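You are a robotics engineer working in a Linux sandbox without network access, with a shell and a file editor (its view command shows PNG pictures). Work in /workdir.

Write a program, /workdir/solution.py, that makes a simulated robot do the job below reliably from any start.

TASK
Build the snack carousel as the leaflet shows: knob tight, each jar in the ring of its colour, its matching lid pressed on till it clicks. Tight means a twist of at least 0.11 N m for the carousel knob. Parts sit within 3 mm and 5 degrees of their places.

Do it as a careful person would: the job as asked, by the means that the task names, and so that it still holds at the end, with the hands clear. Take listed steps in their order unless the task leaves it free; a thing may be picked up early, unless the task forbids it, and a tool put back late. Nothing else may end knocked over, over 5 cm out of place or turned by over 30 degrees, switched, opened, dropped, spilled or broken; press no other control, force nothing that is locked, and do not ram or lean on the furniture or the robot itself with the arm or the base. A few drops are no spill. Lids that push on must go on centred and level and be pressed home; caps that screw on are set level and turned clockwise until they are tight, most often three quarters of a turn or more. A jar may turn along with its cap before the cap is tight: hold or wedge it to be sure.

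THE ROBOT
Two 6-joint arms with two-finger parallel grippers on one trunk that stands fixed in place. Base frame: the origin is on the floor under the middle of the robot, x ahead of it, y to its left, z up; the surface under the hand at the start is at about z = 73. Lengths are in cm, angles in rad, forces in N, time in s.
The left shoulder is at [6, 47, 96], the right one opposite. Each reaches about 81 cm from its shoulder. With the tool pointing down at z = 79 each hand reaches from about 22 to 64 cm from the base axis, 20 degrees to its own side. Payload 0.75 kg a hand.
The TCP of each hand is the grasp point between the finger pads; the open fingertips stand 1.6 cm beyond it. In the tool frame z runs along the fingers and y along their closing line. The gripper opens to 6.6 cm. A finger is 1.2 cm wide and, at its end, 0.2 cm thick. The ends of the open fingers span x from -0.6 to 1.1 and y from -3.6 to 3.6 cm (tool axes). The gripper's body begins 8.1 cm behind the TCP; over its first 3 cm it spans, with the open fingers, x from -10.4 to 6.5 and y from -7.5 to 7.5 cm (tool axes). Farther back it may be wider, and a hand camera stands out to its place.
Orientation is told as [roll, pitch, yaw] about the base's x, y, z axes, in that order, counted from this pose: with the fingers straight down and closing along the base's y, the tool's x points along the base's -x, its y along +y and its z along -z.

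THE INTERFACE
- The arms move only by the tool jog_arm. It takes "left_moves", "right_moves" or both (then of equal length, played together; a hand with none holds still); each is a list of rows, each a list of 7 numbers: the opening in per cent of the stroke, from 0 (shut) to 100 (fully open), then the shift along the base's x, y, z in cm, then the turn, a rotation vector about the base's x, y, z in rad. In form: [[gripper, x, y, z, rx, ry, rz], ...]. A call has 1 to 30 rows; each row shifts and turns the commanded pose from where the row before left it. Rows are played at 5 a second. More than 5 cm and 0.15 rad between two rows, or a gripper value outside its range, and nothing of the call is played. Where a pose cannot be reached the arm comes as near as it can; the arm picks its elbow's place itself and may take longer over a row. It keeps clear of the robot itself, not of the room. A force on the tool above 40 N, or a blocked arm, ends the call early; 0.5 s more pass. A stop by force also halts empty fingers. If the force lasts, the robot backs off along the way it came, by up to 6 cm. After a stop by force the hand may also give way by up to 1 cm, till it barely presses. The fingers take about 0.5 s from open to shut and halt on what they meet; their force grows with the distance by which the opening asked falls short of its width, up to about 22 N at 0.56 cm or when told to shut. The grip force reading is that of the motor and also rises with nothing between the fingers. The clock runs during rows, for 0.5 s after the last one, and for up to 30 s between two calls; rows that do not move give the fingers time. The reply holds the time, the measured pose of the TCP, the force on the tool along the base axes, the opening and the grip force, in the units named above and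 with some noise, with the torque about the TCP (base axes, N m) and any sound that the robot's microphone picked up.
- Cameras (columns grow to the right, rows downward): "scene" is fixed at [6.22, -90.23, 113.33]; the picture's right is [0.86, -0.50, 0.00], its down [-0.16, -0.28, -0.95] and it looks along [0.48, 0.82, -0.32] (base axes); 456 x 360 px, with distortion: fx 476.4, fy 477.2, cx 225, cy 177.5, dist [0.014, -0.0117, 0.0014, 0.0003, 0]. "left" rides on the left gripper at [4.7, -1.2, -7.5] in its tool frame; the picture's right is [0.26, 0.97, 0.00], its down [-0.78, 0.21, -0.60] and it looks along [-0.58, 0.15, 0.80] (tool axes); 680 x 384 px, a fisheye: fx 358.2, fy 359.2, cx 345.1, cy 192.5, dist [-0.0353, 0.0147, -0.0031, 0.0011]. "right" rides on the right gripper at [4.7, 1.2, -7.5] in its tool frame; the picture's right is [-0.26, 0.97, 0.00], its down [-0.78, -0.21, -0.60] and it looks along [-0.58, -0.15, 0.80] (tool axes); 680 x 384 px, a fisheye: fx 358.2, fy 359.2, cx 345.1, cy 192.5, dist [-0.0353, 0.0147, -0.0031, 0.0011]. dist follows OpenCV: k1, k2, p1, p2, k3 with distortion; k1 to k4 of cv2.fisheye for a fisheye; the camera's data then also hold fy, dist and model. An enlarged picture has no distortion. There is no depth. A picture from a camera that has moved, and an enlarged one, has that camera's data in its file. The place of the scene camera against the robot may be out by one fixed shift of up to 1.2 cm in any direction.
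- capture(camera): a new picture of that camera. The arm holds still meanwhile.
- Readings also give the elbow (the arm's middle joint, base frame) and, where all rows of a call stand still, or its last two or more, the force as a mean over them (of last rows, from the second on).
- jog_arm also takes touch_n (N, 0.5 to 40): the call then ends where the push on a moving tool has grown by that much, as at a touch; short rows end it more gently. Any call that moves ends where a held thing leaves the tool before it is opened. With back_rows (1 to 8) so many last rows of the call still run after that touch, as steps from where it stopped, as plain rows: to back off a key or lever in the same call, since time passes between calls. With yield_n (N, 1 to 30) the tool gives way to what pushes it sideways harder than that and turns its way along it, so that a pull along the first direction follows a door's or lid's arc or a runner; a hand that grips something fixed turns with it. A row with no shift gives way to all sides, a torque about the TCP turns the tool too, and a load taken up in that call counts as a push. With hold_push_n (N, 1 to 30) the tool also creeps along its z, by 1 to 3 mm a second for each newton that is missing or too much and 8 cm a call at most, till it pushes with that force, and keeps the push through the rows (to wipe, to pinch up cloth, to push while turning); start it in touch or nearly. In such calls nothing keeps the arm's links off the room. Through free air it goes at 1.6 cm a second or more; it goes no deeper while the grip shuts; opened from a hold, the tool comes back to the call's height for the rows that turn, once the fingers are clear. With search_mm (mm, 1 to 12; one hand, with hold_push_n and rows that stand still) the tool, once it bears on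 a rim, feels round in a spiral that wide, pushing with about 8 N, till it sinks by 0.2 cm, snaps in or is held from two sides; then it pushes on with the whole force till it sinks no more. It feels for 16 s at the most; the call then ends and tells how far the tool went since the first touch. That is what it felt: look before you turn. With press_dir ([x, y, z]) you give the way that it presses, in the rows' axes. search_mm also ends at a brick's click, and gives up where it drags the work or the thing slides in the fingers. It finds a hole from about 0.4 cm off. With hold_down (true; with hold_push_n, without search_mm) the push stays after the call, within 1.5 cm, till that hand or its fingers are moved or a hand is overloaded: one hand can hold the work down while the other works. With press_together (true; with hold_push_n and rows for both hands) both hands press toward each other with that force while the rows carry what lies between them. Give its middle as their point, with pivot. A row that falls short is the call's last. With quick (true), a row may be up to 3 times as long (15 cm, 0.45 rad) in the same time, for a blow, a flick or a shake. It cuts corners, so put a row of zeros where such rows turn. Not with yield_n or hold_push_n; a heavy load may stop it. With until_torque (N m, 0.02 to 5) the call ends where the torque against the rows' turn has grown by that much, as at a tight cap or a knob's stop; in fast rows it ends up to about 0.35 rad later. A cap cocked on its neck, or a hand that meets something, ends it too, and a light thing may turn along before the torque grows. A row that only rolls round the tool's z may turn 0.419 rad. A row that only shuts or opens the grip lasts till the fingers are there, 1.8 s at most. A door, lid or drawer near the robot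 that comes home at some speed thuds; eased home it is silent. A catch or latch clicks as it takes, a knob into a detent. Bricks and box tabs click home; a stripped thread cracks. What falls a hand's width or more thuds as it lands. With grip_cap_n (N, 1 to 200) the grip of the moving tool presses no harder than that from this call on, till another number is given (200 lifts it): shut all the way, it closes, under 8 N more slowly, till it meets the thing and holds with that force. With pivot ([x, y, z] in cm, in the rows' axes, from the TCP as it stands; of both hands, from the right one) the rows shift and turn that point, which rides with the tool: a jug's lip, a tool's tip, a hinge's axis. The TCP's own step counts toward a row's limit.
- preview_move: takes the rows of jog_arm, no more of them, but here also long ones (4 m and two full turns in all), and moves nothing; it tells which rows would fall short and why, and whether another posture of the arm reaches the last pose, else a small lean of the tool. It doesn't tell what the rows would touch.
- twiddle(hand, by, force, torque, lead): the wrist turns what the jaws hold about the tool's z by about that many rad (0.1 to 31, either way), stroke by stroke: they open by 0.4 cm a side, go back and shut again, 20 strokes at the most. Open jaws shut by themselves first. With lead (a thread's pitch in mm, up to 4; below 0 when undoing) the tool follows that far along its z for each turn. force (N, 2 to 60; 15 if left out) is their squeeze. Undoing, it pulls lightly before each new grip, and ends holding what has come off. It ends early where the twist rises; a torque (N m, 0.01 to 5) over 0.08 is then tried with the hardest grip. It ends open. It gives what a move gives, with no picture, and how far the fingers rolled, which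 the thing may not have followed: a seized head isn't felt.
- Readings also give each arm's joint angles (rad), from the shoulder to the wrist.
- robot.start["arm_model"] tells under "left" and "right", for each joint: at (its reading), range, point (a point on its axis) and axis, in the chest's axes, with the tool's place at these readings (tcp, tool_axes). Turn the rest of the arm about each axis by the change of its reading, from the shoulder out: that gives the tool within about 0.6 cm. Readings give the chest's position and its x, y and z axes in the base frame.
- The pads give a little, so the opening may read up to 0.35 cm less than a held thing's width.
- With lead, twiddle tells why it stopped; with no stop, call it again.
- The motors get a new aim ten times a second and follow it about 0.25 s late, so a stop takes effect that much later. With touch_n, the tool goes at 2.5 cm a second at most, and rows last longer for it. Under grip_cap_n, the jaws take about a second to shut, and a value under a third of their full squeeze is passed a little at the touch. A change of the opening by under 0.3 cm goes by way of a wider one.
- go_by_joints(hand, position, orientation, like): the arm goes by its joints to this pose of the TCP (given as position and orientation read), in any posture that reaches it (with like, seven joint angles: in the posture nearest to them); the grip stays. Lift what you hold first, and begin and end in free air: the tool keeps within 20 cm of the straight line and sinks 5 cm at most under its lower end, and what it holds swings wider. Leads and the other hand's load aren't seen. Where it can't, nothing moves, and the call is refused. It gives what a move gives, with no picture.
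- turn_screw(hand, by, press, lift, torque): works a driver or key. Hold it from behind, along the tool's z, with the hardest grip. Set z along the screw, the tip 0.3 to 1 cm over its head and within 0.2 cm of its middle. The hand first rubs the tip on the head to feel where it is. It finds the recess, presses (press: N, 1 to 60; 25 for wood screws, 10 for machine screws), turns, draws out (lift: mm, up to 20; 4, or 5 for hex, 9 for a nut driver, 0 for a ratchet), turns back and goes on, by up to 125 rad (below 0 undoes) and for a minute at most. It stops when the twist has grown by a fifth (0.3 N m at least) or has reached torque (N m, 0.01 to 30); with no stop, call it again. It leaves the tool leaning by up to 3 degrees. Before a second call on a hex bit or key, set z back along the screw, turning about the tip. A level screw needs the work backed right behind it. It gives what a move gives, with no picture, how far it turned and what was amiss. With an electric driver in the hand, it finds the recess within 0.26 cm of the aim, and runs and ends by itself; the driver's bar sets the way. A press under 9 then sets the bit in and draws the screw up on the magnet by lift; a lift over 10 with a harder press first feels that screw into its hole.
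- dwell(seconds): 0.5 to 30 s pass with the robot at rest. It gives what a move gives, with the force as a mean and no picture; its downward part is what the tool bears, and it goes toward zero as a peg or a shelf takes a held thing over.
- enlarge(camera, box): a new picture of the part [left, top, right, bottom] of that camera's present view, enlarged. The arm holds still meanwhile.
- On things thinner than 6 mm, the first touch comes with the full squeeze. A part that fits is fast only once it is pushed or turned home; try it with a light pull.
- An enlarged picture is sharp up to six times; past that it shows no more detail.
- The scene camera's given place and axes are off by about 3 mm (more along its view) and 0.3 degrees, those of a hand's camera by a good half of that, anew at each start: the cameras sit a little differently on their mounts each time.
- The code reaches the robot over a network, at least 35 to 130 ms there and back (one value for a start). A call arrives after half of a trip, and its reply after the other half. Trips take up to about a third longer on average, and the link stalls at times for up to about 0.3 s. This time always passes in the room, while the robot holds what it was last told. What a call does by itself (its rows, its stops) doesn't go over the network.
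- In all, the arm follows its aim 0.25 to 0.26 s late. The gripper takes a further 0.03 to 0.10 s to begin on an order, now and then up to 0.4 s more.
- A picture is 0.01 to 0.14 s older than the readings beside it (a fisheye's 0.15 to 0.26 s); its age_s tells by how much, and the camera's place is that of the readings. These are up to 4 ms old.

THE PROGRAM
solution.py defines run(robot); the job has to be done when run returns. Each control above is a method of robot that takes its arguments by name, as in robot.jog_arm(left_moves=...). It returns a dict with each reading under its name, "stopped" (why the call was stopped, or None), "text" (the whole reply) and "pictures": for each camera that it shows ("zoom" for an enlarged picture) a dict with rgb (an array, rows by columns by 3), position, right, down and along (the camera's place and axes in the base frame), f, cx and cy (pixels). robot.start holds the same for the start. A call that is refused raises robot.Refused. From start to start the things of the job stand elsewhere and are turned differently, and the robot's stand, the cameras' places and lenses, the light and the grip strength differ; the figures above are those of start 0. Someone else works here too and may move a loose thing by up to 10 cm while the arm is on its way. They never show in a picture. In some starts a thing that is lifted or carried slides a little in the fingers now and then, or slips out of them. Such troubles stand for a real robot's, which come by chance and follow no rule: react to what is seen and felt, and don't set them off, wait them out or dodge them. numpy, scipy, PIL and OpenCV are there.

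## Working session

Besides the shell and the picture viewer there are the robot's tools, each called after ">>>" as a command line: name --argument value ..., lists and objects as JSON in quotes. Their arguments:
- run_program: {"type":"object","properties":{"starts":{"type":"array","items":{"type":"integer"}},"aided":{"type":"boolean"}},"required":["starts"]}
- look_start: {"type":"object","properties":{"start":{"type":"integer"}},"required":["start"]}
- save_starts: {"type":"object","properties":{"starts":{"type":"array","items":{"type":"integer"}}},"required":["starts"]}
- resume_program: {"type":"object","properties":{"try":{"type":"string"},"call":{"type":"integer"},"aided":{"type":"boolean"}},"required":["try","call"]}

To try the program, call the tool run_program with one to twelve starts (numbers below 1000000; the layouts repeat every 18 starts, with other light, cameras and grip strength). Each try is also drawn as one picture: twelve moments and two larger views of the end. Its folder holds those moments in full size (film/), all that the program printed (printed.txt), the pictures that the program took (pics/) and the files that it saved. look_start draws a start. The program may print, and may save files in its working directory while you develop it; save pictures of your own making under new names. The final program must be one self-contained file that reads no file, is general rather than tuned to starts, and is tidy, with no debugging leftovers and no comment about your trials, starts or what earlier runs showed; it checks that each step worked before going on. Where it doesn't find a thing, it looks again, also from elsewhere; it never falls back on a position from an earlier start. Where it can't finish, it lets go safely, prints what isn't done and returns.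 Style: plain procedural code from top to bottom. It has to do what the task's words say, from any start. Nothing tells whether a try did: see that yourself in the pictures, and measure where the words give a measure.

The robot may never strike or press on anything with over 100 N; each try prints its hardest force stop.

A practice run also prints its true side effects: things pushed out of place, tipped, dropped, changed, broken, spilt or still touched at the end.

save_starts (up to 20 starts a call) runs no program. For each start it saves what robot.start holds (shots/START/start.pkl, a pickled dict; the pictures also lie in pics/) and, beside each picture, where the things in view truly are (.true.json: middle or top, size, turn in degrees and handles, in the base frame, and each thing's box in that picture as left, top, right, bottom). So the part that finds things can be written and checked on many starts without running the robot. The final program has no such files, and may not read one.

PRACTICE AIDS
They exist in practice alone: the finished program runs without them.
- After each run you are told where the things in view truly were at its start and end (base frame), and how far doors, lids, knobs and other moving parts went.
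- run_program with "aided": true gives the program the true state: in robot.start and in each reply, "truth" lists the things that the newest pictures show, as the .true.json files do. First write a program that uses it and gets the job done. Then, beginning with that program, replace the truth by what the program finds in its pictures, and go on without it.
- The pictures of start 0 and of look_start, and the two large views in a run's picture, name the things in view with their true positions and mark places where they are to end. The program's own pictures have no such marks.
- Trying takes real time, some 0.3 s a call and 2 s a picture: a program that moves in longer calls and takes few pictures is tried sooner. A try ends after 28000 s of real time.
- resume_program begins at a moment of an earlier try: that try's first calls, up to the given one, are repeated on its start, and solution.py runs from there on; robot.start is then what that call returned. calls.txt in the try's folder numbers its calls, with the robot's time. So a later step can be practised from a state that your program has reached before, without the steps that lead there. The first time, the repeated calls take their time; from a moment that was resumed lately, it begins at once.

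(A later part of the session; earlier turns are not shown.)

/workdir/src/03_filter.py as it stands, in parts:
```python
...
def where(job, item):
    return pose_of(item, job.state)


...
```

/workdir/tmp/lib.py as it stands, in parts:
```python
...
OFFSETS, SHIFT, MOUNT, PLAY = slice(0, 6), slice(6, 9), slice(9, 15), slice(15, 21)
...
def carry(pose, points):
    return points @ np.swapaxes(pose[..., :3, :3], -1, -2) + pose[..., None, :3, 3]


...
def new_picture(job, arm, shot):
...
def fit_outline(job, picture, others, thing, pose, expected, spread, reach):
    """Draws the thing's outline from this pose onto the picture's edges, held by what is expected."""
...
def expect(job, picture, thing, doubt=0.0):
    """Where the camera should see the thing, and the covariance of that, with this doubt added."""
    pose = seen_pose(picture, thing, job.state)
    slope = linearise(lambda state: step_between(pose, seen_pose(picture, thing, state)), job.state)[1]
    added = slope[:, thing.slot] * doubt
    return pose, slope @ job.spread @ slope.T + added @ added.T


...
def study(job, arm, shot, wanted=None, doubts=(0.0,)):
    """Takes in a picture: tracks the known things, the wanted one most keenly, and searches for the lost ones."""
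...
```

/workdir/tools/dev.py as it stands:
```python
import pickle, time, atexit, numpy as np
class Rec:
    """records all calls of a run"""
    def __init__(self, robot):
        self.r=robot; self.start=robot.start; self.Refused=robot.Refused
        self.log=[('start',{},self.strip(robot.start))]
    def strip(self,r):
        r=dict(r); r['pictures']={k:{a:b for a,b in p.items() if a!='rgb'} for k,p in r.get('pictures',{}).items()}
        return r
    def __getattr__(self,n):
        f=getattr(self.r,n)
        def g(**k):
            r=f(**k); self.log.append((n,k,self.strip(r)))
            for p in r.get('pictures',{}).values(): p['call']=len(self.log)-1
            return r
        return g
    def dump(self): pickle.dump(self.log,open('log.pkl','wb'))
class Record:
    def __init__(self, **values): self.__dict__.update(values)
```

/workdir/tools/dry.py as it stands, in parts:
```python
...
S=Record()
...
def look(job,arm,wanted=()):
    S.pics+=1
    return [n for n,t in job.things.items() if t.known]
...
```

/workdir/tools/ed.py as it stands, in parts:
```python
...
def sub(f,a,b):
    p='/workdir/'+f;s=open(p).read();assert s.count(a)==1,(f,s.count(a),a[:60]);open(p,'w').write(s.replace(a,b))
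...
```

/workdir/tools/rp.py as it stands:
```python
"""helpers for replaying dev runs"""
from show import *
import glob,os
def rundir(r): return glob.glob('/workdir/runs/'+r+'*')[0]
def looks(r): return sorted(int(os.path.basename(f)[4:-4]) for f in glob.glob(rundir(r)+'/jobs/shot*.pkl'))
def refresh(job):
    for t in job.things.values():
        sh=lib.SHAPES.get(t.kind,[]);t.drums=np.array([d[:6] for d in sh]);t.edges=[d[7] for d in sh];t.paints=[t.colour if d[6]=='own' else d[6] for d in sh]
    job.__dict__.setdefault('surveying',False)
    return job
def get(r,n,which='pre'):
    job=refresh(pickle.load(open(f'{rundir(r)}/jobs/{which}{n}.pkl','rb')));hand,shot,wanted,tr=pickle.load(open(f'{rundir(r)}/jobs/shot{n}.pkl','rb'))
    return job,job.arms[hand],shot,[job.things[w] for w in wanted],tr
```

```bash
cd /workdir && cat src/07_skills.py; cat dev/harness.py
```

```text
# ----------------------------------------------------------- looking round

def lookout(arm, number):
    x, y, z, azimuth, lean = LOOKOUTS[number]
    return leaning([x, y * arm.sign, z], azimuth * DEGREE * arm.sign, lean * DEGREE)


def park(job, arm):
    if norm((where(job, arm) - lookout(arm, PARKED))[:3, 3]) > 6:
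        travel(job, arm, lookout(arm, PARKED))


def make_way_for(job, arm):
    for other in job.arms.values():
        if other is not arm:
            park(job, other)


def look_out(job, arm, number):
    make_way_for(job, arm)
    travel(job, arm, lookout(arm, number))
    if arm.grip < 100:
        set_grip(job, arm, STROKE)
    job.surveying = True
    look(job, arm)
    job.surveying = False


def survey(job):
    """Looks over the table with both hands."""
    left, right = job.arms.values()
    for arm, numbers in ((right, [0, 1, 5, 3, 4, 2]), (left, [2, 0, 3, 1])):
        for number in numbers:
            look_out(job, arm, number)
    find(job, job.things["base"])


def view(job, arm, thing, distance=20, used=()):
    make_way_for(job, arm)
    travel(job, arm, viewpoint(job, arm, thing, distance, used))
    if arm.grip < 100:
        set_grip(job, arm, STROKE)
    return look(job, arm, thing)


def find(job, thing):
    """Looks for a lost thing: first round where it was, then all over the table."""
    arms, used = arms_for(job, thing), []
    while thing.known and is_lost(thing) and len(used) < 3:
        view(job, arms[0], thing, 28, used)
        used.append(where(job, arms[0]))
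    for arm in arms:
        for number in reversed(range(len(LOOKOUTS))):
            if is_lost(thing):
                look_out(job, arm, number)
    if is_lost(thing):
        raise Setback(f"the {thing.name} is nowhere to be seen")


def note_touch(job):
    """Whatever touches the carousel may shift the base, and rock or turn what rides on it."""
    play = {"base": doubt_of(0.08, 0, 0), "turntable": doubt_of(0.03, 0.02, 0.03, 0.05),
            "column": doubt_of(0.02, 0.005, 0.03), "jar": doubt_of(0.03, 0.003, 0.01)}
    for thing in job.things.values():
        if thing.kind in play and (thing.done or thing.kind == "base"):
            loosen(job, thing.slot, play[thing.kind])


def see(job, arm, thing, *doubts):
    """Looks at the thing, allowing for each of these doubts about where it is."""
    if thing.name not in look(job, arm, thing, doubts):
        raise Setback(f"the {thing.name} is not where it should be")


# -------------------------------------------------- taking and setting down

def set_grip(job, arm, width):
    arm.grip = min(100 * width / STROKE, 100)
    for _ in range(3):
        before = arm.opening
        play(job, arm, [arm.aim] * 2)
        if abs(arm.opening - min(width, STROKE)) < 0.15 or abs(arm.opening - before) < 0.05 or arm.squeeze > 12:
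            return


def back_off(job, arm):
    glide(job, arm, backed_off(aimed_pose(job, arm)), 0.5)


def take(job, arm, thing, way):
    """Looks closely at the thing, pinches it and lifts it."""
    width, planned = thing.width, where(job, thing)
    make_way_for(job, arm)
    if way[1] > 32 * DEGREE and thing.name not in view(job, arm, thing):
        raise Setback(f"the {thing.name} is not where it should be")
    arm.grip = min(100 * (width + 1.4) / STROKE, 100)
    travel(job, arm, backed_off(grip_at(thing, where(job, thing), *way)))
    see(job, arm, thing, doubt_of(0.4, 0, 0) if thing.resting else doubt_of(0.4, 0.06, 0.2))
    costs = grip_costs(job, arm, thing, where(job, thing), 3, 1.4)
    if norm((where(job, thing) - planned)[:3, 2:] * [6, 1]) > 1.5 or costs[LEANS == way[1], AZIMUTHS == way[0]] > 9:
        raise Setback(f"the {thing.name} stands otherwise than planned")
    glide(job, arm, backed_off(grip_at(thing, where(job, thing), *way), 0.45))
    see(job, arm, thing, doubt_of(0.05, 0, 0))
    if norm((where(job, thing) - planned)[:3, 3]) > 1.8:
        raise Setback(f"the {thing.name} has been moved")
    glide(job, arm, grip_at(thing, where(job, thing), *way), 0.25)
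    settle(job, arm, grip_at(thing, where(job, thing), *way), 0.13)
    set_grip(job, arm, 0)
    if not -0.5 < arm.opening - width < 0.3:
        set_grip(job, arm, width + 1.4)
        raise Setback(f"the fingers missed the {thing.name}")
    hand_over(job, thing, arm, doubt_of(0.1, 0.02))
    arm.held = thing
    glide(job, arm, raised(2.5) @ aimed_pose(job, arm))


def holding_at(job, arm, pose, azimuth):
    """The tool's pose, from this azimuth, that gives the held thing this place and axis."""
    tool = inv(where(job, arm.held)) @ where(job, arm)
    return unspun(pose) @ spun(azimuth - azimuth_of(tool)) @ tool


def see_in_hand(job, arm):
    """Between the fingers a thing may slide or swing, but hardly move along their closing line."""
    see(job, arm, arm.held, *[np.array([slide, 0.03, slide, 0.01 + swing / 8, swing, 0.01 + swing / 8])
                              for slide, swing in ((0.06, 0.02), (0.3, 0.15), (0.8, 0.04), (0.8, 0.35))])


def let_go(job, arm, carrier):
    thing, arm.held = arm.held, None
    hand_over(job, thing, carrier, doubt_of(0.15, 0.03, 0.3))
    set_grip(job, arm, thing.width + 0.8)
    back_off(job, arm)


def held_back(job, arm):
    """How far the tool has stayed above where it was sent."""
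    return (where(job, arm) - aimed_pose(job, arm))[2, 3]


def set_aside(job, arm):
    """Stands the held thing on a free spot of the board."""
    pose, azimuth = free_spot(job, arm, arm.held)
    make_way_for(job, arm)
    travel(job, arm, holding_at(job, arm, pose @ raised(3), azimuth))
    loosen(job, arm.held.slot, doubt_of(0.2, 0.05))
    look(job, arm)
    for height in (0.8, 0.4, 0, -0.4):
        glide(job, arm, holding_at(job, arm, pose @ raised(height), azimuth), 0.2, False)
        if held_back(job, arm) > 0.25:
            break
    let_go(job, arm, None)


# ---------------------------------------------------------- fitting the parts

def over_seat(job, arm, height, azimuth):
    return holding_at(job, arm, seat_of(job, arm.held)[1] @ raised(height), azimuth)


def misfit(job, thing):
    """How far the thing is beside its seat, how far above it, and how much it is tilted against it."""
    pose = inv(seat_of(job, thing)[1]) @ where(job, thing)
    return norm(pose[:2, 3]), pose[2, 3], tilt_of(pose)


def bring_over(job, arm, azimuth):
    """Holds the thing just over where it meets its carrier, after a look at both."""
    entry = SEATS[arm.held.kind][1]
    make_way_for(job, arm)
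    travel(job, arm, over_seat(job, arm, entry + HOVER, azimuth))
    see_in_hand(job, arm)
    in_sight = job.carousel_seen or arm.held.kind == "turntable"
    glide(job, arm, over_seat(job, arm, entry + 0.8, azimuth))
    see_in_hand(job, arm)
    if not (in_sight or job.carousel_seen):
        raise Setback("the carousel is not where it was")
    settle(job, arm, over_seat(job, arm, entry + 0.4, azimuth), 0.08)


def ease_down(job, arm, azimuth, bottom):
    """Lowers the held thing in short steps. Where it catches, it tries again a little to the side."""
    height = SEATS[arm.held.kind][1] + 0.4
    for number in range(9):
        shift = spun(2.4 * number) @ make_pose(0.1 * np.sqrt(number) * AHEAD) @ spun(-2.4 * number)
        if number:
            height += held_back(job, arm) + 0.25
            glide(job, arm, shift @ over_seat(job, arm, height, azimuth), 0.3, False)
        while height > bottom and held_back(job, arm) < 0.4:
            height = max(height - 0.4, bottom)
            glide(job, arm, shift @ over_seat(job, arm, height, azimuth), 0.2, False)
        if held_back(job, arm) < 0.4:
            break
    note_touch(job)
    see_in_hand(job, arm)
    aside, above, tilt = misfit(job, arm.held)
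    if aside > 0.35 or above > bottom + 0.5 or tilt > (0.35 if arm.held.kind == "bearing" else 0.1):
        raise Setback(f"the {arm.held.name} caught on its way down")


def slide_down(job, arm, azimuth):
    """Threads the held part onto the spindle and guides it down till it rests."""
    top = SPINDLE_SHOULDER - 1 - SEATS[arm.held.kind][0]
    ease_down(job, arm, azimuth, top)
    for height in np.linspace(top, 0.1, int(top / 2) + 2)[1:]:
        glide(job, arm, over_seat(job, arm, height, azimuth), 0.3, False)
        if held_back(job, arm) > 0.6:
            break


def drop_into_ring(job, arm, azimuth):
    ease_down(job, arm, azimuth, 0.0)


def press_on(job, arm, azimuth):
    """Sets the held lid on its jar and presses harder and harder till it clicks."""
    lid, job.heard = arm.held, ""
    ease_down(job, arm, azimuth, 0.15)
    for force in range(6, 37, 3):
        if not clicked(job):
            arm.burden = -force
            play(job, arm, [arm.aim] * 2)
    while arm.burden < 0:
        arm.burden = min(arm.burden + 12, 0)
        play(job, arm, [arm.aim])
    if not clicked(job):
        let_go(job, arm, seat_of(job, lid)[0])
        raise Setback(f"the {lid.name} did not click")


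def clicked(job):
    return "snap" in job.heard or "click" in job.heard


def stroke_azimuths(costs):
    """The longest clockwise run of azimuths from which the hand holds the knob with ease."""
    easy = np.flatnonzero(costs < max(costs.min() + 1.2, 2))
    return AZIMUTHS[max(np.split(easy, np.flatnonzero(np.diff(easy) > 1) + 1), key=len)][::-1]


def start_thread(job, arm, azimuths):
    """Sets the held knob level on the spindle and gives it a first stroke, pressing lightly."""
    height = THREAD_START - SEATS["knob"][0]
    ease_down(job, arm, azimuths[0], height)
    follow(job, arm, readings_for(job, arm, over_seat(job, arm, height - 0.2, azimuths)), 0.8, False)


def is_tight(twists):
    """Whether the latest twists pass the idle ones by what is asked; the fewer they are, the more so."""
    return any(np.mean(twists[-count:]) - np.median(twists) > TIGHT + 0.2 / count for count in (1, 2, 4, 8))


def tighten(job, arm, knob):
    """Turns the knob clockwise, stroke by stroke about one pivot, till it twists back at the hand."""
    costs = grip_costs(job, arm, knob, where(job, knob), 0.5, 2.4)[:9]
    lean = np.argmax([len(stroke_azimuths(row)) for row in costs])
    azimuths = stroke_azimuths(costs[lean])
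    if len(azimuths) < 3:
        raise Setback("the hand has no room to turn the knob")
    pivot, twists = make_pose(where(job, knob)[:3, 3]), [IDLE_TWIST] * 12
    make_way_for(job, arm)
    arm.grip = 85
    travel(job, arm, backed_off(grip_at(knob, pivot, azimuths[0], LEANS[lean])))
    for stroke in range(int(10 * 2 * np.pi / np.ptp(azimuths))):
        note_touch(job)
        see(job, arm, knob, doubt_of(0.01, 0, 0.04), doubt_of(0.2, 0.05))
        drift = (where(job, knob) - pivot)[:3, 3]
        pivot[:3, 3] += drift if stroke == 0 or norm(drift[:2]) > 0.5 else drift * UP
        settle(job, arm, grip_at(knob, pivot, azimuths[0], LEANS[lean]), 0.18, 2)
        set_grip(job, arm, 0)
        if abs(arm.opening - knob.width) > 0.4:
            raise Setback("the fingers missed the knob")
        step = np.interp(misfit(job, knob)[1], [0.16, 0.4], [0.17, 1.2])
        stops = np.linspace(azimuths[0], azimuths[-1], int(np.ptp(azimuths) / step) + 2)
        for first, last in zip(stops, stops[1:]):
            tools = raised(-0.08) @ grip_at(knob, pivot, np.linspace(first, last, 8), LEANS[lean])
            follow(job, arm, readings_for(job, arm, tools), 1.2, False)
            twists.append(arm.load[5])
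            if is_tight(twists):
                set_grip(job, arm, knob.width + 2.4)
                return back_off(job, arm)
        set_grip(job, arm, knob.width + 2.4)
        knob.anchor = raised(-PITCH * np.ptp(azimuths) / (2 * np.pi)) @ knob.anchor
        follow(job, arm, readings_for(job, arm, grip_at(knob, pivot, azimuths[::-1], LEANS[lean])), 1.3)
    raise Setback("the knob does not get tight")


def check_seated(job, arm, thing):
    """Makes sure, by sight, that the thing sits on its seat."""
    carrier, seat = seat_of(job, thing)
    on_carrier = inv(where(job, carrier)) @ seat @ spun(heading((inv(seat) @ where(job, thing))[:3, 0]))
    put(job, thing, carrier, on_carrier, doubt_of(0.12, 0.03, 0.25, 0.08))
    note_touch(job)
    seen, used = look(job, arm, thing), []
    while thing.name not in seen or np.any(np.abs(misfit(job, thing)) > [0.3, 0.3, 5 * DEGREE]):
        if len(used) == 2:
            raise Setback(f"the {thing.name} does not sit in its place")
        used.append(where(job, arm))
        loosen(job, thing.slot, doubt_of(0.25, 0.06) * len(used))
        seen = view(job, arm, thing, 18, used)
    believe(job, lambda state: state[..., thing.slot[:5]], doubt_of(0.05, 0.02, 0.04)[:5])
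    thing.done = True


def turn_turntable(job, arm, angle):
    """Draws the turntable round with the tips of the shut fingers."""
    turntable = job.things["turntable"]
    goal = heading(where(job, turntable)[:3, 0]) + angle
    make_way_for(job, arm)
    for _ in range(6):
        angle = wrap(goal - heading(where(job, turntable)[:3, 0]))
        if abs(angle) < 0.12:
            return
        tools, swept = plan_sweep(job, arm, angle)
        arm.grip = 2
        travel(job, arm, raised(1.5) @ tools[0])
        look(job, arm)
        for height in np.arange(0, -1.3, -0.3):
            glide(job, arm, raised(height) @ tools[0], 0.3, False)
            if held_back(job, arm) > 0.28:
                break
        follow(job, arm, readings_for(job, arm, raised(height) @ tools), 0.7, False)
        turn_record(job, turntable, swept)
        note_touch(job)
        loosen(job, turntable.slot, doubt_of(0, 0.02, 0, 0.1))
        view_carousel(job, arm)
    raise Setback("the turntable does not turn")


def view_carousel(job, arm):
    """Takes a fresh look at the base and what is on it, wherever that has got to."""
    base, turntable = job.things["base"], job.things["turntable"]
    top, used = turntable if turntable.done else base, []
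    while top.name not in view(job, arm, top, 26, used):
        if len(used) == 3:
            raise Setback("the carousel is not to be seen")
        used.append(where(job, arm))
        loosen(job, base.slot, doubt_of(1.5 * (len(used) - 0.8), 0, 0))
        loosen(job, turntable.slot, doubt_of(0, 0, 0, 0.4 * turntable.done))


# ----------------------------------------------------------------- the job

def fit_held(job, arm):
    """Brings the held part to its seat and lets go of it there."""
    thing = arm.held
    costs = seat_costs(job, arm, thing)[lean_number(job, arm)]
    if not np.isfinite(costs.min()):
        raise Setback(f"the {thing.name} lies badly in the fingers")
    azimuths = stroke_azimuths(costs) if thing.kind == "knob" else AZIMUTHS[[costs.argmin()]]
    bring_over(job, arm, azimuths[0])
    if thing.kind == "knob":
        start_thread(job, arm, azimuths)
    else:
        {"jar": drop_into_ring, "lid": press_on}.get(thing.kind, slide_down)(job, arm, azimuths[0])
    let_go(job, arm, seat_of(job, thing)[0])


def fetch(job, waiting):
    """Takes up whichever of the waiting parts is the handiest. One that is awkward to hold is first set aside."""
    for job.at_work in waiting:
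        find(job, job.at_work)
    plan, thing = min(((best_plan(job, thing, waiting), thing) for thing in waiting),
                      key=lambda pair: pair[0].cost + pair[1].setbacks * 0.3)
    job.at_work = thing
    if not np.isfinite(plan.cost):
        raise Setback(f"no hand can take the {thing.name}")
    if plan.angle:
        turn_turntable(job, plan.arm, plan.angle)
    take(job, plan.arm, thing, plan.way)
    if plan.in_two_goes:
        set_aside(job, plan.arm)
        thing.setbacks += 1


def busy_arm(job):
    """The arm that holds something, or else the one that moved last."""
    return next((arm for arm in job.arms.values() if arm.held), job.mover)


def advance(job, waiting):
    """Does what comes next for the waiting parts."""
    arm, knob = busy_arm(job), job.things["knob"]
    if arm.held:
        fit_held(job, arm)
        if job.at_work is not knob:
            check_seated(job, arm, job.at_work)
    elif knob in waiting and knob.carrier:
        tighten(job, job.arms["left"], knob)
        check_seated(job, job.arms["left"], knob)
    else:
        fetch(job, waiting)


def recover(job):
    """Frees the fingers after a setback, and takes a fresh look at the carousel and at the part."""
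    arm, thing = busy_arm(job), job.at_work
    at_carousel = norm((where(job, arm) - where(job, job.things["base"]))[:2, 3]) < 16
    if arm.held and thing.setbacks % 2 == 0:
        set_aside(job, arm)
    elif arm.held:
        arm, = (other for other in job.arms.values() if other is not arm)
    elif arm.grip == 0:
        set_grip(job, arm, arm.opening + 1)
    if at_carousel and not job.carousel_seen:
        note_touch(job)
        view_carousel(job, arm)
    used = []
    while not is_lost(thing) and not busy_arm(job).held:
        loosen(job, thing.slot, doubt_of(0.4, 0, 0) if thing.resting else doubt_of(0.4, 0.1))
        if thing.name in view(job, arms_for(job, thing)[0], thing, 22, used):
            break
        used.append(where(job, job.mover))
        if len(used) == 2:
            lose(job, thing)


def fit_all(job, names):
    """Fits these parts, in any order, and tries again after a setback."""
    things, troubled = [job.things[name] for name in names], False
    while waiting := [thing for thing in things if not thing.done]:
        if any(thing.setbacks >= TRIES for thing in waiting):
            raise Setback(f"the {job.at_work.name} could not be fitted")
        try:
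            recover(job) if troubled else advance(job, waiting)
            troubled = False
        except Setback as setback:
            print(f"Setback: {setback}.")
            job.at_work.setbacks += 1
            troubled = not troubled


def withdraw(job):
    """Sets down what a hand still holds, and takes both hands clear of the work."""
    for arm in sorted(job.arms.values(), key=lambda arm: arm is not job.mover):
        try:
            if arm.held:
                set_aside(job, arm)
            if arm.grip == 0:
                set_grip(job, arm, arm.opening + 1)
            park(job, arm)
        except Setback as setback:
            print(f"The {arm.name} hand could not withdraw: {setback}.")


def build(job):
    try:
        survey(job)
        for names in STEPS:
            fit_all(job, names)
    except Setback as setback:
        print(f"Giving up: {setback}.")
    withdraw(job)
    undone = [name for names in STEPS for name in names if not job.things[name].done]
    print(f"Not done: {', '.join(undone)}." if undone else "The carousel is built.")


def run(robot):
    build(new_job(robot))
import sys,os,pickle,traceback,time; sys.path.insert(0,'/workdir/tools')
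from dev import Rec,Record
np.set_printoptions(precision=2,suppress=True,linewidth=200)
def short(n): return n.replace('carousel ','').replace(' snack','').replace('jar lid','lid').replace(' ring','')
def dev_middle(job,t):
    T=where(job,t);h={'knob':3.3,'lid':2.7,'base':14.2,'board':-.9,'bearing':.9,'turntable':3.9}.get(t.kind) or size_of(t)[1];return T[:3,3]+T[:3,2]*h/2
def ncall(job): return job.robot.first+len(job.robot.log)-1
def save_job(job,name):
    r=job.robot;job.robot=None;pickle.dump(job,open(name,'wb'));job.robot=r
def mark(job,name=''):
    save_job(job,f'jobs/at{ncall(job)}.pkl');print(f'## {name} call {ncall(job)}')
def dev_overlay(job,arm,shot,seen=(),sc=1.5):
    pic=new_picture(job,arm,shot);im=cv2.resize(shot['rgb'][:,:,::-1],None,fx=sc,fy=sc,interpolation=cv2.INTER_CUBIC)
    for t in job.things.values():
        if not t.known: continue
        T=seen_pose(pic,t,job.state);X=carry(T,outline(pic,t,T)[0]);X=X[X[:,2]>0]
        if len(X): X=X[~behind(others_in(job,pic,t),X,0)&~behind_fingers(job,arm,X,0)]
        for u in project(pic,X): cv2.circle(im,tuple(np.clip(np.round((u+.5)*sc-.5),-9,9999).astype(int)),1,(255,0,255) if t.name in seen else (0,0,255) if t.misses else (255,255,0),-1)
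    return im
def look(job,arm,wanted=None,doubts=(0.0,)):
    r=job.robot.capture(camera=arm.name);shot=r['pictures'][arm.name];n=ncall(job)
    job.doubts=doubts;save_job(job,f'jobs/pre{n}.pkl');pickle.dump((arm.name,shot,[wanted.name] if wanted else [],r.get('truth')),open(f'jobs/shot{n}.pkl','wb'))
    seen=study(job,arm,shot,wanted,doubts);save_job(job,f'jobs/at{n}.pkl')
    print(f'  look {n}',arm.name[0],' '.join(''.join(w[:2] for w in s.split()) for s in seen),'| miss',[t.name for t in job.things.values() if t.misses])
    return seen
def dev_job(robot,resume=None):
    os.makedirs('jobs',exist_ok=True);robot=Rec(robot);robot.first=0
    if resume is None: return new_job(robot)
    job=pickle.load(open(f'/workdir/runs/{resume[0]}/jobs/go{resume[1]}.pkl','rb'));job.robot=robot;robot.first=resume[1];return job
def last(job): return job.robot.log[-1][2]
def tell(job,arm,what=''):
    r=[r for n,k,r in job.robot.log if 'left_position' in r][-1];known=('left','right','chest','time_s','text','pictures','truth')
    print(f'  {ncall(job)} {what} t={r["time_s"]} lag',step_between(aimed_pose(job,arm),where(job,arm))*[1,1,1,57,57,57],'F',arm.load,'open',arm.opening,r[arm.name+'_gripper_force'],{k:v for k,v in r.items() if not k.startswith(known) and v is not None})
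def run(robot):
    job=dev_job(robot,RESUME)
    try: main(job)
    except Exception: traceback.print_exc(file=sys.stdout)
    finally: job.robot.dump()
RESUME=None
def tru(job,*names):
    tr={short(t['name']):t for t in last(job).get('truth',[])};print('    truth',*[f"{n} {tr[n]['centre']} y{tr[n]['yaw']:.0f} t{tr[n]['tilt']}" for n in names if n in tr])

def traced(name,things=()):
    f=globals()[name]
    def g(job,*a,**k):
        arm=next((x for x in a if getattr(x,'kind','')=='arm'),None)
        if name not in('ease_down','slide_down','press_on','check_seated'): print(f'> {name} @{ncall(job)}',*[x.name if hasattr(x,'name') else np.round(np.array(x)/DEGREE) if isinstance(x,(tuple,float)) else '' for x in a])
        if name=='advance': save_job(job,f'jobs/go{ncall(job)}.pkl')
        r=f(job,*a,**k)
        if name in('bring_over','ease_down','check_seated','slide_down','press_on'):
            t=job.at_work;c=seat_of(job,t)[0];tr={short(x['name']):x for x in last(job).get('truth',[])}
            print(f'< {name} misfit',np.array(misfit(job,t))*[1,1,57.3],'lag %.2f'%held_back(job,arm),job.heard,*(['err',dev_middle(job,t)-dev_middle(job,c)-tr[t.name]['centre']+tr[c.name]['centre'],'tilt',tr[t.name]['tilt']] if t.name in tr and c.name in tr else []))
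        return r
    globals()[name]=g
for _n in 'advance recover take bring_over ease_down slide_down press_on tighten check_seated turn_turntable set_aside view_carousel'.split(): traced(_n)
def main(job):
    if RESUME is not None: globals()['survey']=lambda job:None
    build(job)
```

```bash
cd /workdir && cat tools/dry.py tools/fake.py tools/held_test.py tools/ed.py tools/build.py; ls runs
```

```text
"""whole program on a kinematic fake robot (no pictures, no physics)"""
from fake import *
import traceback
V='-v' in sys.argv
S=Record()
def play(job,arm,aims):
    S.t+=len(aims)*.2+.75;S.calls+=1;job.mover=arm
    arm.aim=arm.joints=np.array(aims[-1]);arm.opening=arm.grip*STROKE/100;arm.load=np.zeros(6);arm.squeeze=0
    if arm.grip==0 and job.at_work is not None: arm.opening=GRIPS[job.at_work.kind][2];arm.squeeze=30
    if arm.burden<-15: job.heard+='snap'
    if job.at_work is not None and job.at_work.kind=='knob' and arm.grip==0 and not arm.held:
        S.k+=1;arm.load[5]=.8*(S.k>10)
    T=links(arm,arm.aim)[2]
    return {arm.name+'_position':T[:3,3],arm.name+'_orientation':Rotation.from_matrix(T[:3,:3]@TOOL_DOWN.T).as_euler('xyz')}
def look(job,arm,wanted=()):
    S.pics+=1
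    return [n for n,t in job.things.items() if t.known]
lib.play=play;lib.look=look
def wrap_(name):
    f=getattr(lib,name)
    def g(job,*a,**k):
        r=f(job,*a,**k)
        if name=='take': S.out.append('%s %s %d/%d'%(''.join(w[:2] for w in a[1].name.split()),a[0].name[0],*np.round(np.array(a[2][:2])/DEGREE)))
        if name=='bring_over': S.out[-1]+='>%d'%round(a[1]/DEGREE)
        if name=='plan_sweep': S.out.append('sw%d'%round(r[1]/DEGREE))
        if name=='set_aside': S.out.append('aside')
        return r
    setattr(lib,name,g)
for n in ('take','bring_over','plan_sweep','set_aside'): wrap_(n)
for s in [int(a) for a in sys.argv[1:] if a[0]!='-']:
    job=fake_job(s);S.t=S.calls=S.pics=S.k=0;S.out=[];t0=time.time()
    try: lib.build(job)
    except Exception: traceback.print_exc(-2,file=sys.stdout);break
    print(f'== {s} cpu {time.time()-t0:.0f} t {S.t:.0f} calls {S.calls} pics {S.pics} undone',[n for n,t in job.things.items() if not t.done and n not in('board','base')],' | '.join(S.out),flush=True)
from show import *
def fake_job(s):
    st=pickle.load(open(f'/workdir/shots/{s}/start.pkl','rb'));job=new_job(Record(start=st));TT=true_things(s)
    put(job,job.things['board'],None,make_pose([*TT['board']['centre'][:2],73.9]),doubt_of(0,0))
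    for n,t in job.things.items():
        if n=='board': continue
        if n not in TT: print('  no truth',s,n);continue
        c=np.array(TT[n]['centre']);tl=TT[n]['tilt']
        if tl>50: T=make_pose(c,turn(np.pi/2*AHEAD))@raised(-3.5)
        elif tl>3:
            b,o=beyond_board(job,c);T=make_pose(c,turn(tl*DEGREE*np.cross(UP,o)))@raised(-TT[n]['size'][2]/2)
        else: T=make_pose([*c[:2],TT[n]['foot_top_z'][0]])@spun((TT[n]['yaw']-90)*DEGREE)
        put(job,t,None,T,doubt_of(0,0))
    return job
"""held_test.py run [calls]: re-run the in-hand tracking on saved pictures"""
from rp import *
HD=[np.array([s,.03,s,.01+w/8,w,.01+w/8]) for s,w in ((.06,.02),(.3,.15),(.8,.04),(.8,.35))]
F=[];fn=lib.fit_near
def spy(job,pic,t,*a):
    m,f=fn(job,pic,t,*a);F.append((t.name,m,f));return m,f
lib.fit_near=spy
r=sys.argv[1];L=looks(r);ims=[]
for n in [int(a) for a in sys.argv[2:]] or L:
    if n-1 in L and not sys.argv[2:]: continue
    job,arm,shot,w,tr=get(r,n)
    if not arm.held or w!=[arm.held]: continue
    t=arm.held;F.clear();before=inv(where(job,arm))@where(job,t);t0=time.time();seen=study(job,arm,shot,t,HD);TT={short(x['name']):x for x in tr};c=seat_of(job,t)[0]
    st=step_between(before,inv(where(job,arm))@where(job,t))*[1,1,1,57,57,57]
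    print(n,t.name,'OK' if t.name in seen else 'MISS','' if job.carousel_seen else 'nocar',' '.join('%.2f'%f.score if f else '-' for k,m,f in F if k==t.name),'step',st.round(1),'err',(middle(job,t)-middle(job,c)-TT[t.name]['centre']+TT[c.name]['centre']) if c.name in TT else '','tilt %.0f/%d'%(tilt_of(where(job,t))*57,TT[t.name]['tilt']))
    if sys.argv[2:]: ims.append(overlay(job,arm,shot,seen,1.15))
if ims: mont(ims,'/workdir/tmp/a.png',2,1)
import re
def sub(f,a,b):
    p='/workdir/'+f;s=open(p).read();assert s.count(a)==1,(f,s.count(a),a[:60]);open(p,'w').write(s.replace(a,b))
def func(f,name,new):
    """replace a top-level function"""
    p='/workdir/'+f;s=open(p).read();m=re.search(r'^def %s\(.*?(?=^def |^# ---|\Z)'%name,s,re.S|re.M);assert m,name
    open(p,'w').write(s[:m.start()]+(new.strip('\n')+'\n\n\n' if new else '')+s[m.end():])
"""build.py [extra files...]: src/0*.py (+ dev extras) -> solution.py ; also tmp/lib.py"""
import sys,glob
src=''.join(open(f).read() for f in sorted(glob.glob('/workdir/src/0*.py'))).rstrip()+'\n'
open('/workdir/tmp/lib.py','w').write(src)
if sys.argv[1:]!=['lib']:
    open('/workdir/solution.py','w').write(src+''.join('\n\n'+open(f).read() for f in sys.argv[1:]))
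002_start0
004_start0
005_start0
005_start18
006_start0
006_start10
006_start13
007_start17
008_start0
008_start10
009_start0
009_start10
010_start19
010_start21
010_start23
010_start24
010_start26
010_start32
011_start18
011_start28
012_start18
013_start0
014_start0
015_start0
016_start0
017_start0
018_start0
019_start0
020_start2
020_start5
021_start12
021_start2
021_start3
021_start7
```

```bash
cd /workdir/tools && cat rp.py && python3 - <<'E'
from ed import *
sub('tools/dry.py',"def look(job,arm,wanted=()):\n    S.pics+=1","def look(job,arm,wanted=None,doubts=()):\n    S.pics+=1;job.carousel_seen=True")
E
python3 build.py lib; cat > /workdir/tools/pinch.py <<'E'
"""where the pinch point lies in the tool frame: at hand-over, and after the in-hand looks"""
from rp import *
HD=[np.array([s,.03,s,.01+w/8,w,.01+w/8]) for s,w in ((.06,.02),(.3,.15),(.8,.04),(.8,.35))]
for r in sys.argv[1:]:
  L=looks(r)
  for n in L:
    job,arm,shot,w,tr=get(r,n)
    if not arm.held or w!=[arm.held]: continue
    t=arm.held;P=lambda:carry(inv(where(job,arm))@where(job,t),np.array([[0,0,t.pinch[0]]]))[0]
    a=P();seen=study(job,arm,shot,t,HD);print(r,n,t.name,a,P(),t.name in seen)
E
OMP_NUM_THREADS=1 python3 pinch.py 021_start12 | head -60
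```

```text
"""helpers for replaying dev runs"""
from show import *
import glob,os
def rundir(r): return glob.glob('/workdir/runs/'+r+'*')[0]
def looks(r): return sorted(int(os.path.basename(f)[4:-4]) for f in glob.glob(rundir(r)+'/jobs/shot*.pkl'))
def refresh(job):
    for t in job.things.values():
        sh=lib.SHAPES.get(t.kind,[]);t.drums=np.array([d[:6] for d in sh]);t.edges=[d[7] for d in sh];t.paints=[t.colour if d[6]=='own' else d[6] for d in sh]
    job.__dict__.setdefault('surveying',False)
    return job
def get(r,n,which='pre'):
    job=refresh(pickle.load(open(f'{rundir(r)}/jobs/{which}{n}.pkl','rb')));hand,shot,wanted,tr=pickle.load(open(f'{rundir(r)}/jobs/shot{n}.pkl','rb'))
    return job,job.arms[hand],shot,[job.things[w] for w in wanted],tr
021_start12 30 bearing [0.34 0.09 1.33] [0.35 0.02 1.32] True
021_start12 32 bearing [0.35 0.02 1.32] [0.35 0.02 1.32] True
021_start12 43 bearing [0.35 0.02 1.32] [0.35 0.02 1.31] True
021_start12 60 turntable [0.37 0.08 0.72] [0.32 0.01 0.66] True
021_start12 62 turntable [0.32 0.01 0.67] [0.32 0.01 0.66] True
021_start12 78 turntable [0.32 0.01 0.66] [0.3  0.01 0.66] True
021_start12 95 column [0.35 0.02 0.59] [0.32 0.01 0.46] True
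021_start12 97 column [0.32 0.01 0.46] [0.33 0.01 0.45] True
021_start12 113 column [0.33 0.01 0.45] [0.3  0.02 0.46] True
021_start12 129 knob [0.28 0.16 0.75] [0.26 0.01 0.71] True
021_start12 131 knob [0.26 0.01 0.71] [0.26 0.01 0.7 ] True
021_start12 137 knob [0.26 0.01 0.7 ] [0.28 0.   0.68] True
021_start12 305 yellow jar [0.38 0.04 0.37] [ 0.3  -0.24  0.18] True
021_start12 307 yellow jar [ 0.3  -0.24  0.22] [ 0.29 -0.24  0.19] True
021_start12 315 yellow jar [ 0.29 -0.24  0.19] [ 0.74 -0.25  1.38] True
021_start12 316 yellow jar [ 0.29 -0.24  0.19] [ 0.74 -0.26  1.36] True
021_start12 345 purple jar [0.41 0.05 0.43] [ 0.28 -0.27  0.37] True
021_start12 347 purple jar [ 0.3  -0.27  0.37] [ 0.28 -0.27  0.36] True
021_start12 356 purple jar [ 0.28 -0.27  0.36] [ 0.29 -0.27  0.34] True
021_start12 386 blue jar [ 0.28 -0.01  0.32] [ 0.23 -0.26  0.19] True
021_start12 388 blue jar [ 0.23 -0.26  0.19] [ 0.23 -0.26  0.17] True
021_start12 394 blue jar [ 0.23 -0.26  0.17] [ 0.24 -0.25  0.16] True
021_start12 414 green jar [ 0.22 -0.1   0.4 ] [ 0.14 -0.25  0.33] True
021_start12 416 green jar [ 0.14 -0.25  0.33] [ 0.15 -0.25  0.32] True
021_start12 423 green jar [ 0.15 -0.25  0.32] [ 0.16 -0.24  0.31] True
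021_start12 449 yellow jar [ 0.48 -0.14  0.47] [ 0.36 -0.25  0.33] True
021_start12 451 yellow jar [ 0.36 -0.25  0.34] [ 0.36 -0.25  0.31] True
021_start12 460 yellow jar [ 0.36 -0.25  0.31] [ 0.36 -0.25  0.3 ] True
021_start12 491 red jar [ 0.32 -0.06  0.38] [ 0.26 -0.24  0.34] True
021_start12 493 red jar [ 0.26 -0.24  0.35] [ 0.25 -0.25  0.32] True
021_start12 499 red jar [ 0.26 -0.25  0.33] [ 0.23 -0.25  0.31] True
021_start12 515 red lid [0.77 0.07 1.47] [ 0.37 -0.27  1.53] True
021_start12 517 red lid [ 0.37 -0.27  1.52] [ 0.36 -0.27  1.54] True
021_start12 526 red lid [ 0.36 -0.27  1.54] [ 0.37 -0.27  1.54] True
021_start12 548 yellow lid [0.59 0.29 1.48] [ 0.15 -0.27  1.67] True
021_start12 549 yellow lid [0.59 0.29 1.48] [ 0.15 -0.26  1.69] True
021_start12 551 yellow lid [ 0.19 -0.16  1.2 ] [ 0.15 -0.27  1.65] True
021_start12 571 yellow lid [ 0.2  -0.16  1.15] [ 0.21 -0.18  1.45] True
021_start12 576 yellow lid [ 0.2  -0.16  1.14] [ 0.21 -0.15  1.13] True
021_start12 578 yellow lid [ 0.21 -0.15  1.13] [ 0.21 -0.16  1.14] True
021_start12 593 yellow lid [ 0.21 -0.17  1.13] [ 0.21 -0.15  1.09] True
021_start12 634 purple lid [0.65 0.19 1.51] [ 0.22 -0.25  1.57] True
021_start12 636 purple lid [ 0.23 -0.25  1.51] [ 0.22 -0.26  1.56] True
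021_start12 645 purple lid [ 0.23 -0.26  1.54] [ 0.23 -0.25  1.57] True
021_start12 671 blue lid [0.54 0.16 1.42] [ 0.16 -0.27  1.75] True
021_start12 673 blue lid [ 0.2  -0.28  1.64] [ 0.14 -0.27  1.78] True
021_start12 681 blue lid [ 0.18 -0.28  1.71] [ 0.16 -0.27  1.76] True
021_start12 722 green lid [0.36 0.12 1.64] [ 0.19 -0.26  1.77] True
021_start12 724 green lid [ 0.19 -0.26  1.76] [ 0.17 -0.27  1.76] True
021_start12 756 green lid [ 0.17 -0.27  1.76] [ 0.19 -0.27  1.77] True
021_start12 803 yellow lid [ 0.52 -0.25  1.48] [ 0.29 -0.26  1.55] True
021_start12 805 yellow lid [ 0.29 -0.26  1.55] [ 0.3  -0.27  1.56] True
021_start12 814 yellow lid [ 0.3  -0.27  1.55] [ 0.3  -0.26  1.58] True
021_start12 836 green lid [0.66 0.3  1.51] [ 0.13 -0.26  1.67] True
021_start12 838 green lid [ 0.2  -0.13  1.44] [ 0.12 -0.27  1.67] True
021_start12 850 green lid [ 0.16 -0.22  1.51] [ 0.11 -0.27  1.68] True
```

```bash
cd /workdir/tools && cat > fingers.py <<'E'
from rp import *
for r in sys.argv[1:]:
  for n in looks(r)[:11]:
    job,arm,shot,w,tr=get(r,n)
    if arm.opening<6.55: print(r,n,arm.name,'open',arm.opening);continue
    pic=new_picture(job,arm,shot);e,s=expect(job,pic,arm)
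    fit=fit_outline(job,pic,[],arm,e,e,s,100*np.sqrt(s[0,0]))
    print(r,n,arm.name,'mount',job.state[arm.slot[MOUNT]]*[1,1,1,57,57,57],'sd',np.sqrt(np.diag(s))[:3],'fit',fit and '%.2f %.0f'%(fit.score,fit.surprise))
E
OMP_NUM_THREADS=1 python3 fingers.py 021_start12 021_start7 021_start3 021_start2
```

```text
021_start12 3 right mount [0. 0. 0. 0. 0. 0.] sd [0.16 0.16 0.16] fit 0.61 13
021_start12 5 right mount [-0.09  0.11  0.52 -0.06  0.05  0.  ] sd [0.02 0.03 0.05] fit 0.69 1
021_start12 7 right mount [-0.1   0.1   0.55 -0.05  0.05 -0.01] sd [0.01 0.02 0.04] fit 0.73 1
021_start12 9 right mount [-0.09  0.12  0.58  0.12 -0.07  0.01] sd [0.01 0.02 0.03] fit 0.71 1
021_start12 11 right mount [-0.1   0.14  0.59  0.21 -0.03  0.05] sd [0.01 0.01 0.03] fit 0.73 1
021_start12 13 right mount [-0.1   0.1   0.57 -0.01  0.07 -0.04] sd [0.01 0.01 0.02] fit 0.66 0
021_start12 15 left mount [0. 0. 0. 0. 0. 0.] sd [0.16 0.16 0.16] fit 0.93 10
021_start12 17 left mount [ 0.34 -0.01 -0.32 -0.03  0.07 -0.02] sd [0.02 0.02 0.05] fit 0.96 1
021_start12 19 left mount [ 0.35 -0.02 -0.34 -0.03  0.06 -0.01] sd [0.01 0.02 0.04] fit 0.96 0
021_start12 21 left mount [ 0.36 -0.02 -0.35 -0.04  0.05 -0.02] sd [0.01 0.01 0.03] fit 0.97 0
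021_start12 23 left open 6.19
021_start7 3 right mount [0. 0. 0. 0. 0. 0.] sd [0.16 0.16 0.16] fit 0.98 1
021_start7 5 right mount [-0.07 -0.08 -0.15 -0.    0.    0.02] sd [0.01 0.02 0.05] fit 0.97 0
021_start7 7 right mount [-0.07 -0.08 -0.15 -0.01  0.03  0.01] sd [0.01 0.02 0.03] fit 0.96 0
021_start7 9 right mount [-0.07 -0.1  -0.16 -0.13  0.05 -0.04] sd [0.01 0.01 0.03] fit 0.97 0
021_start7 11 right mount [-0.07 -0.09 -0.16 -0.08  0.05 -0.02] sd [0.01 0.01 0.02] fit 0.97 0
021_start7 13 right mount [-0.08 -0.12 -0.17 -0.23  0.16 -0.09] sd [0.01 0.01 0.02] fit 0.96 0
021_start7 15 left mount [0. 0. 0. 0. 0. 0.] sd [0.16 0.16 0.16] fit 0.98 1
021_start7 17 left mount [ 0.08 -0.09 -0.06  0.01 -0.    0.02] sd [0.01 0.02 0.05] fit 0.95 0
021_start7 19 left mount [ 0.08 -0.09 -0.07  0.01 -0.01  0.01] sd [0.01 0.02 0.03] fit 0.98 0
021_start7 21 left mount [ 0.08 -0.08 -0.07  0.04 -0.02  0.02] sd [0.01 0.01 0.03] fit 0.98 0
021_start7 23 left open 6.19
021_start3 3 right mount [0. 0. 0. 0. 0. 0.] sd [0.16 0.16 0.16] fit 0.94 8
021_start3 5 right mount [-0.16  0.38  0.09 -0.03 -0.06 -0.09] sd [0.01 0.02 0.05] fit 0.96 0
021_start3 7 right mount [-0.16  0.39  0.1  -0.03 -0.07 -0.07] sd [0.01 0.02 0.03] fit 0.96 0
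021_start3 9 right mount [-0.15  0.39  0.1  -0.03 -0.11 -0.08] sd [0.01 0.01 0.03] fit 0.91 0
021_start3 11 right mount [-0.16  0.42  0.11  0.16 -0.1  -0.  ] sd [0.01 0.01 0.02] fit 0.97 0
021_start3 13 right mount [-0.16  0.42  0.11  0.16 -0.06  0.  ] sd [0.01 0.01 0.02] fit 0.96 0
021_start3 15 left mount [0. 0. 0. 0. 0. 0.] sd [0.16 0.16 0.16] fit 0.98 2
021_start3 17 left mount [-0.04  0.06 -0.19  0.01 -0.06 -0.09] sd [0.01 0.02 0.05] fit 0.97 0
021_start3 19 left mount [-0.04  0.06 -0.2   0.01 -0.07 -0.1 ] sd [0.01 0.02 0.03] fit 0.97 0
021_start3 21 left mount [-0.04  0.06 -0.21  0.02 -0.07 -0.1 ] sd [0.01 0.01 0.03] fit 0.98 0
021_start3 23 left mount [-0.04  0.06 -0.2   0.02 -0.09 -0.11] sd [0.01 0.01 0.02] fit 0.92 0
021_start2 3 right mount [0. 0. 0. 0. 0. 0.] sd [0.16 0.16 0.16] fit 0.98 1
021_start2 5 right mount [-0.02  0.11 -0.04 -0.01  0.04 -0.06] sd [0.01 0.02 0.05] fit 0.89 0
021_start2 7 right mount [-0.02  0.12 -0.05  0.02  0.08 -0.06] sd [0.01 0.02 0.04] fit 0.97 0
021_start2 9 right mount [-0.02  0.11 -0.05 -0.    0.08 -0.08] sd [0.01 0.01 0.03] fit 0.99 0
021_start2 11 right mount [-0.03  0.12 -0.06  0.04  0.16 -0.07] sd [0.01 0.01 0.02] fit 0.97 0
021_start2 13 right mount [-0.04  0.12 -0.07  0.04  0.28 -0.07] sd [0.01 0.01 0.02] fit 0.97 0
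021_start2 15 left mount [0. 0. 0. 0. 0. 0.] sd [0.16 0.16 0.16] fit 0.97 1
021_start2 17 left mount [-0.    0.03 -0.1  -0.13 -0.02  0.14] sd [0.01 0.02 0.05] fit 0.96 0
021_start2 19 left mount [ 0.01  0.02 -0.11 -0.19 -0.05  0.14] sd [0.01 0.02 0.03] fit 0.98 0
021_start2 21 left mount [-0.    0.01 -0.11 -0.27 -0.    0.12] sd [0.01 0.01 0.03] fit 0.97 0
021_start2 23 left open 6.2
```

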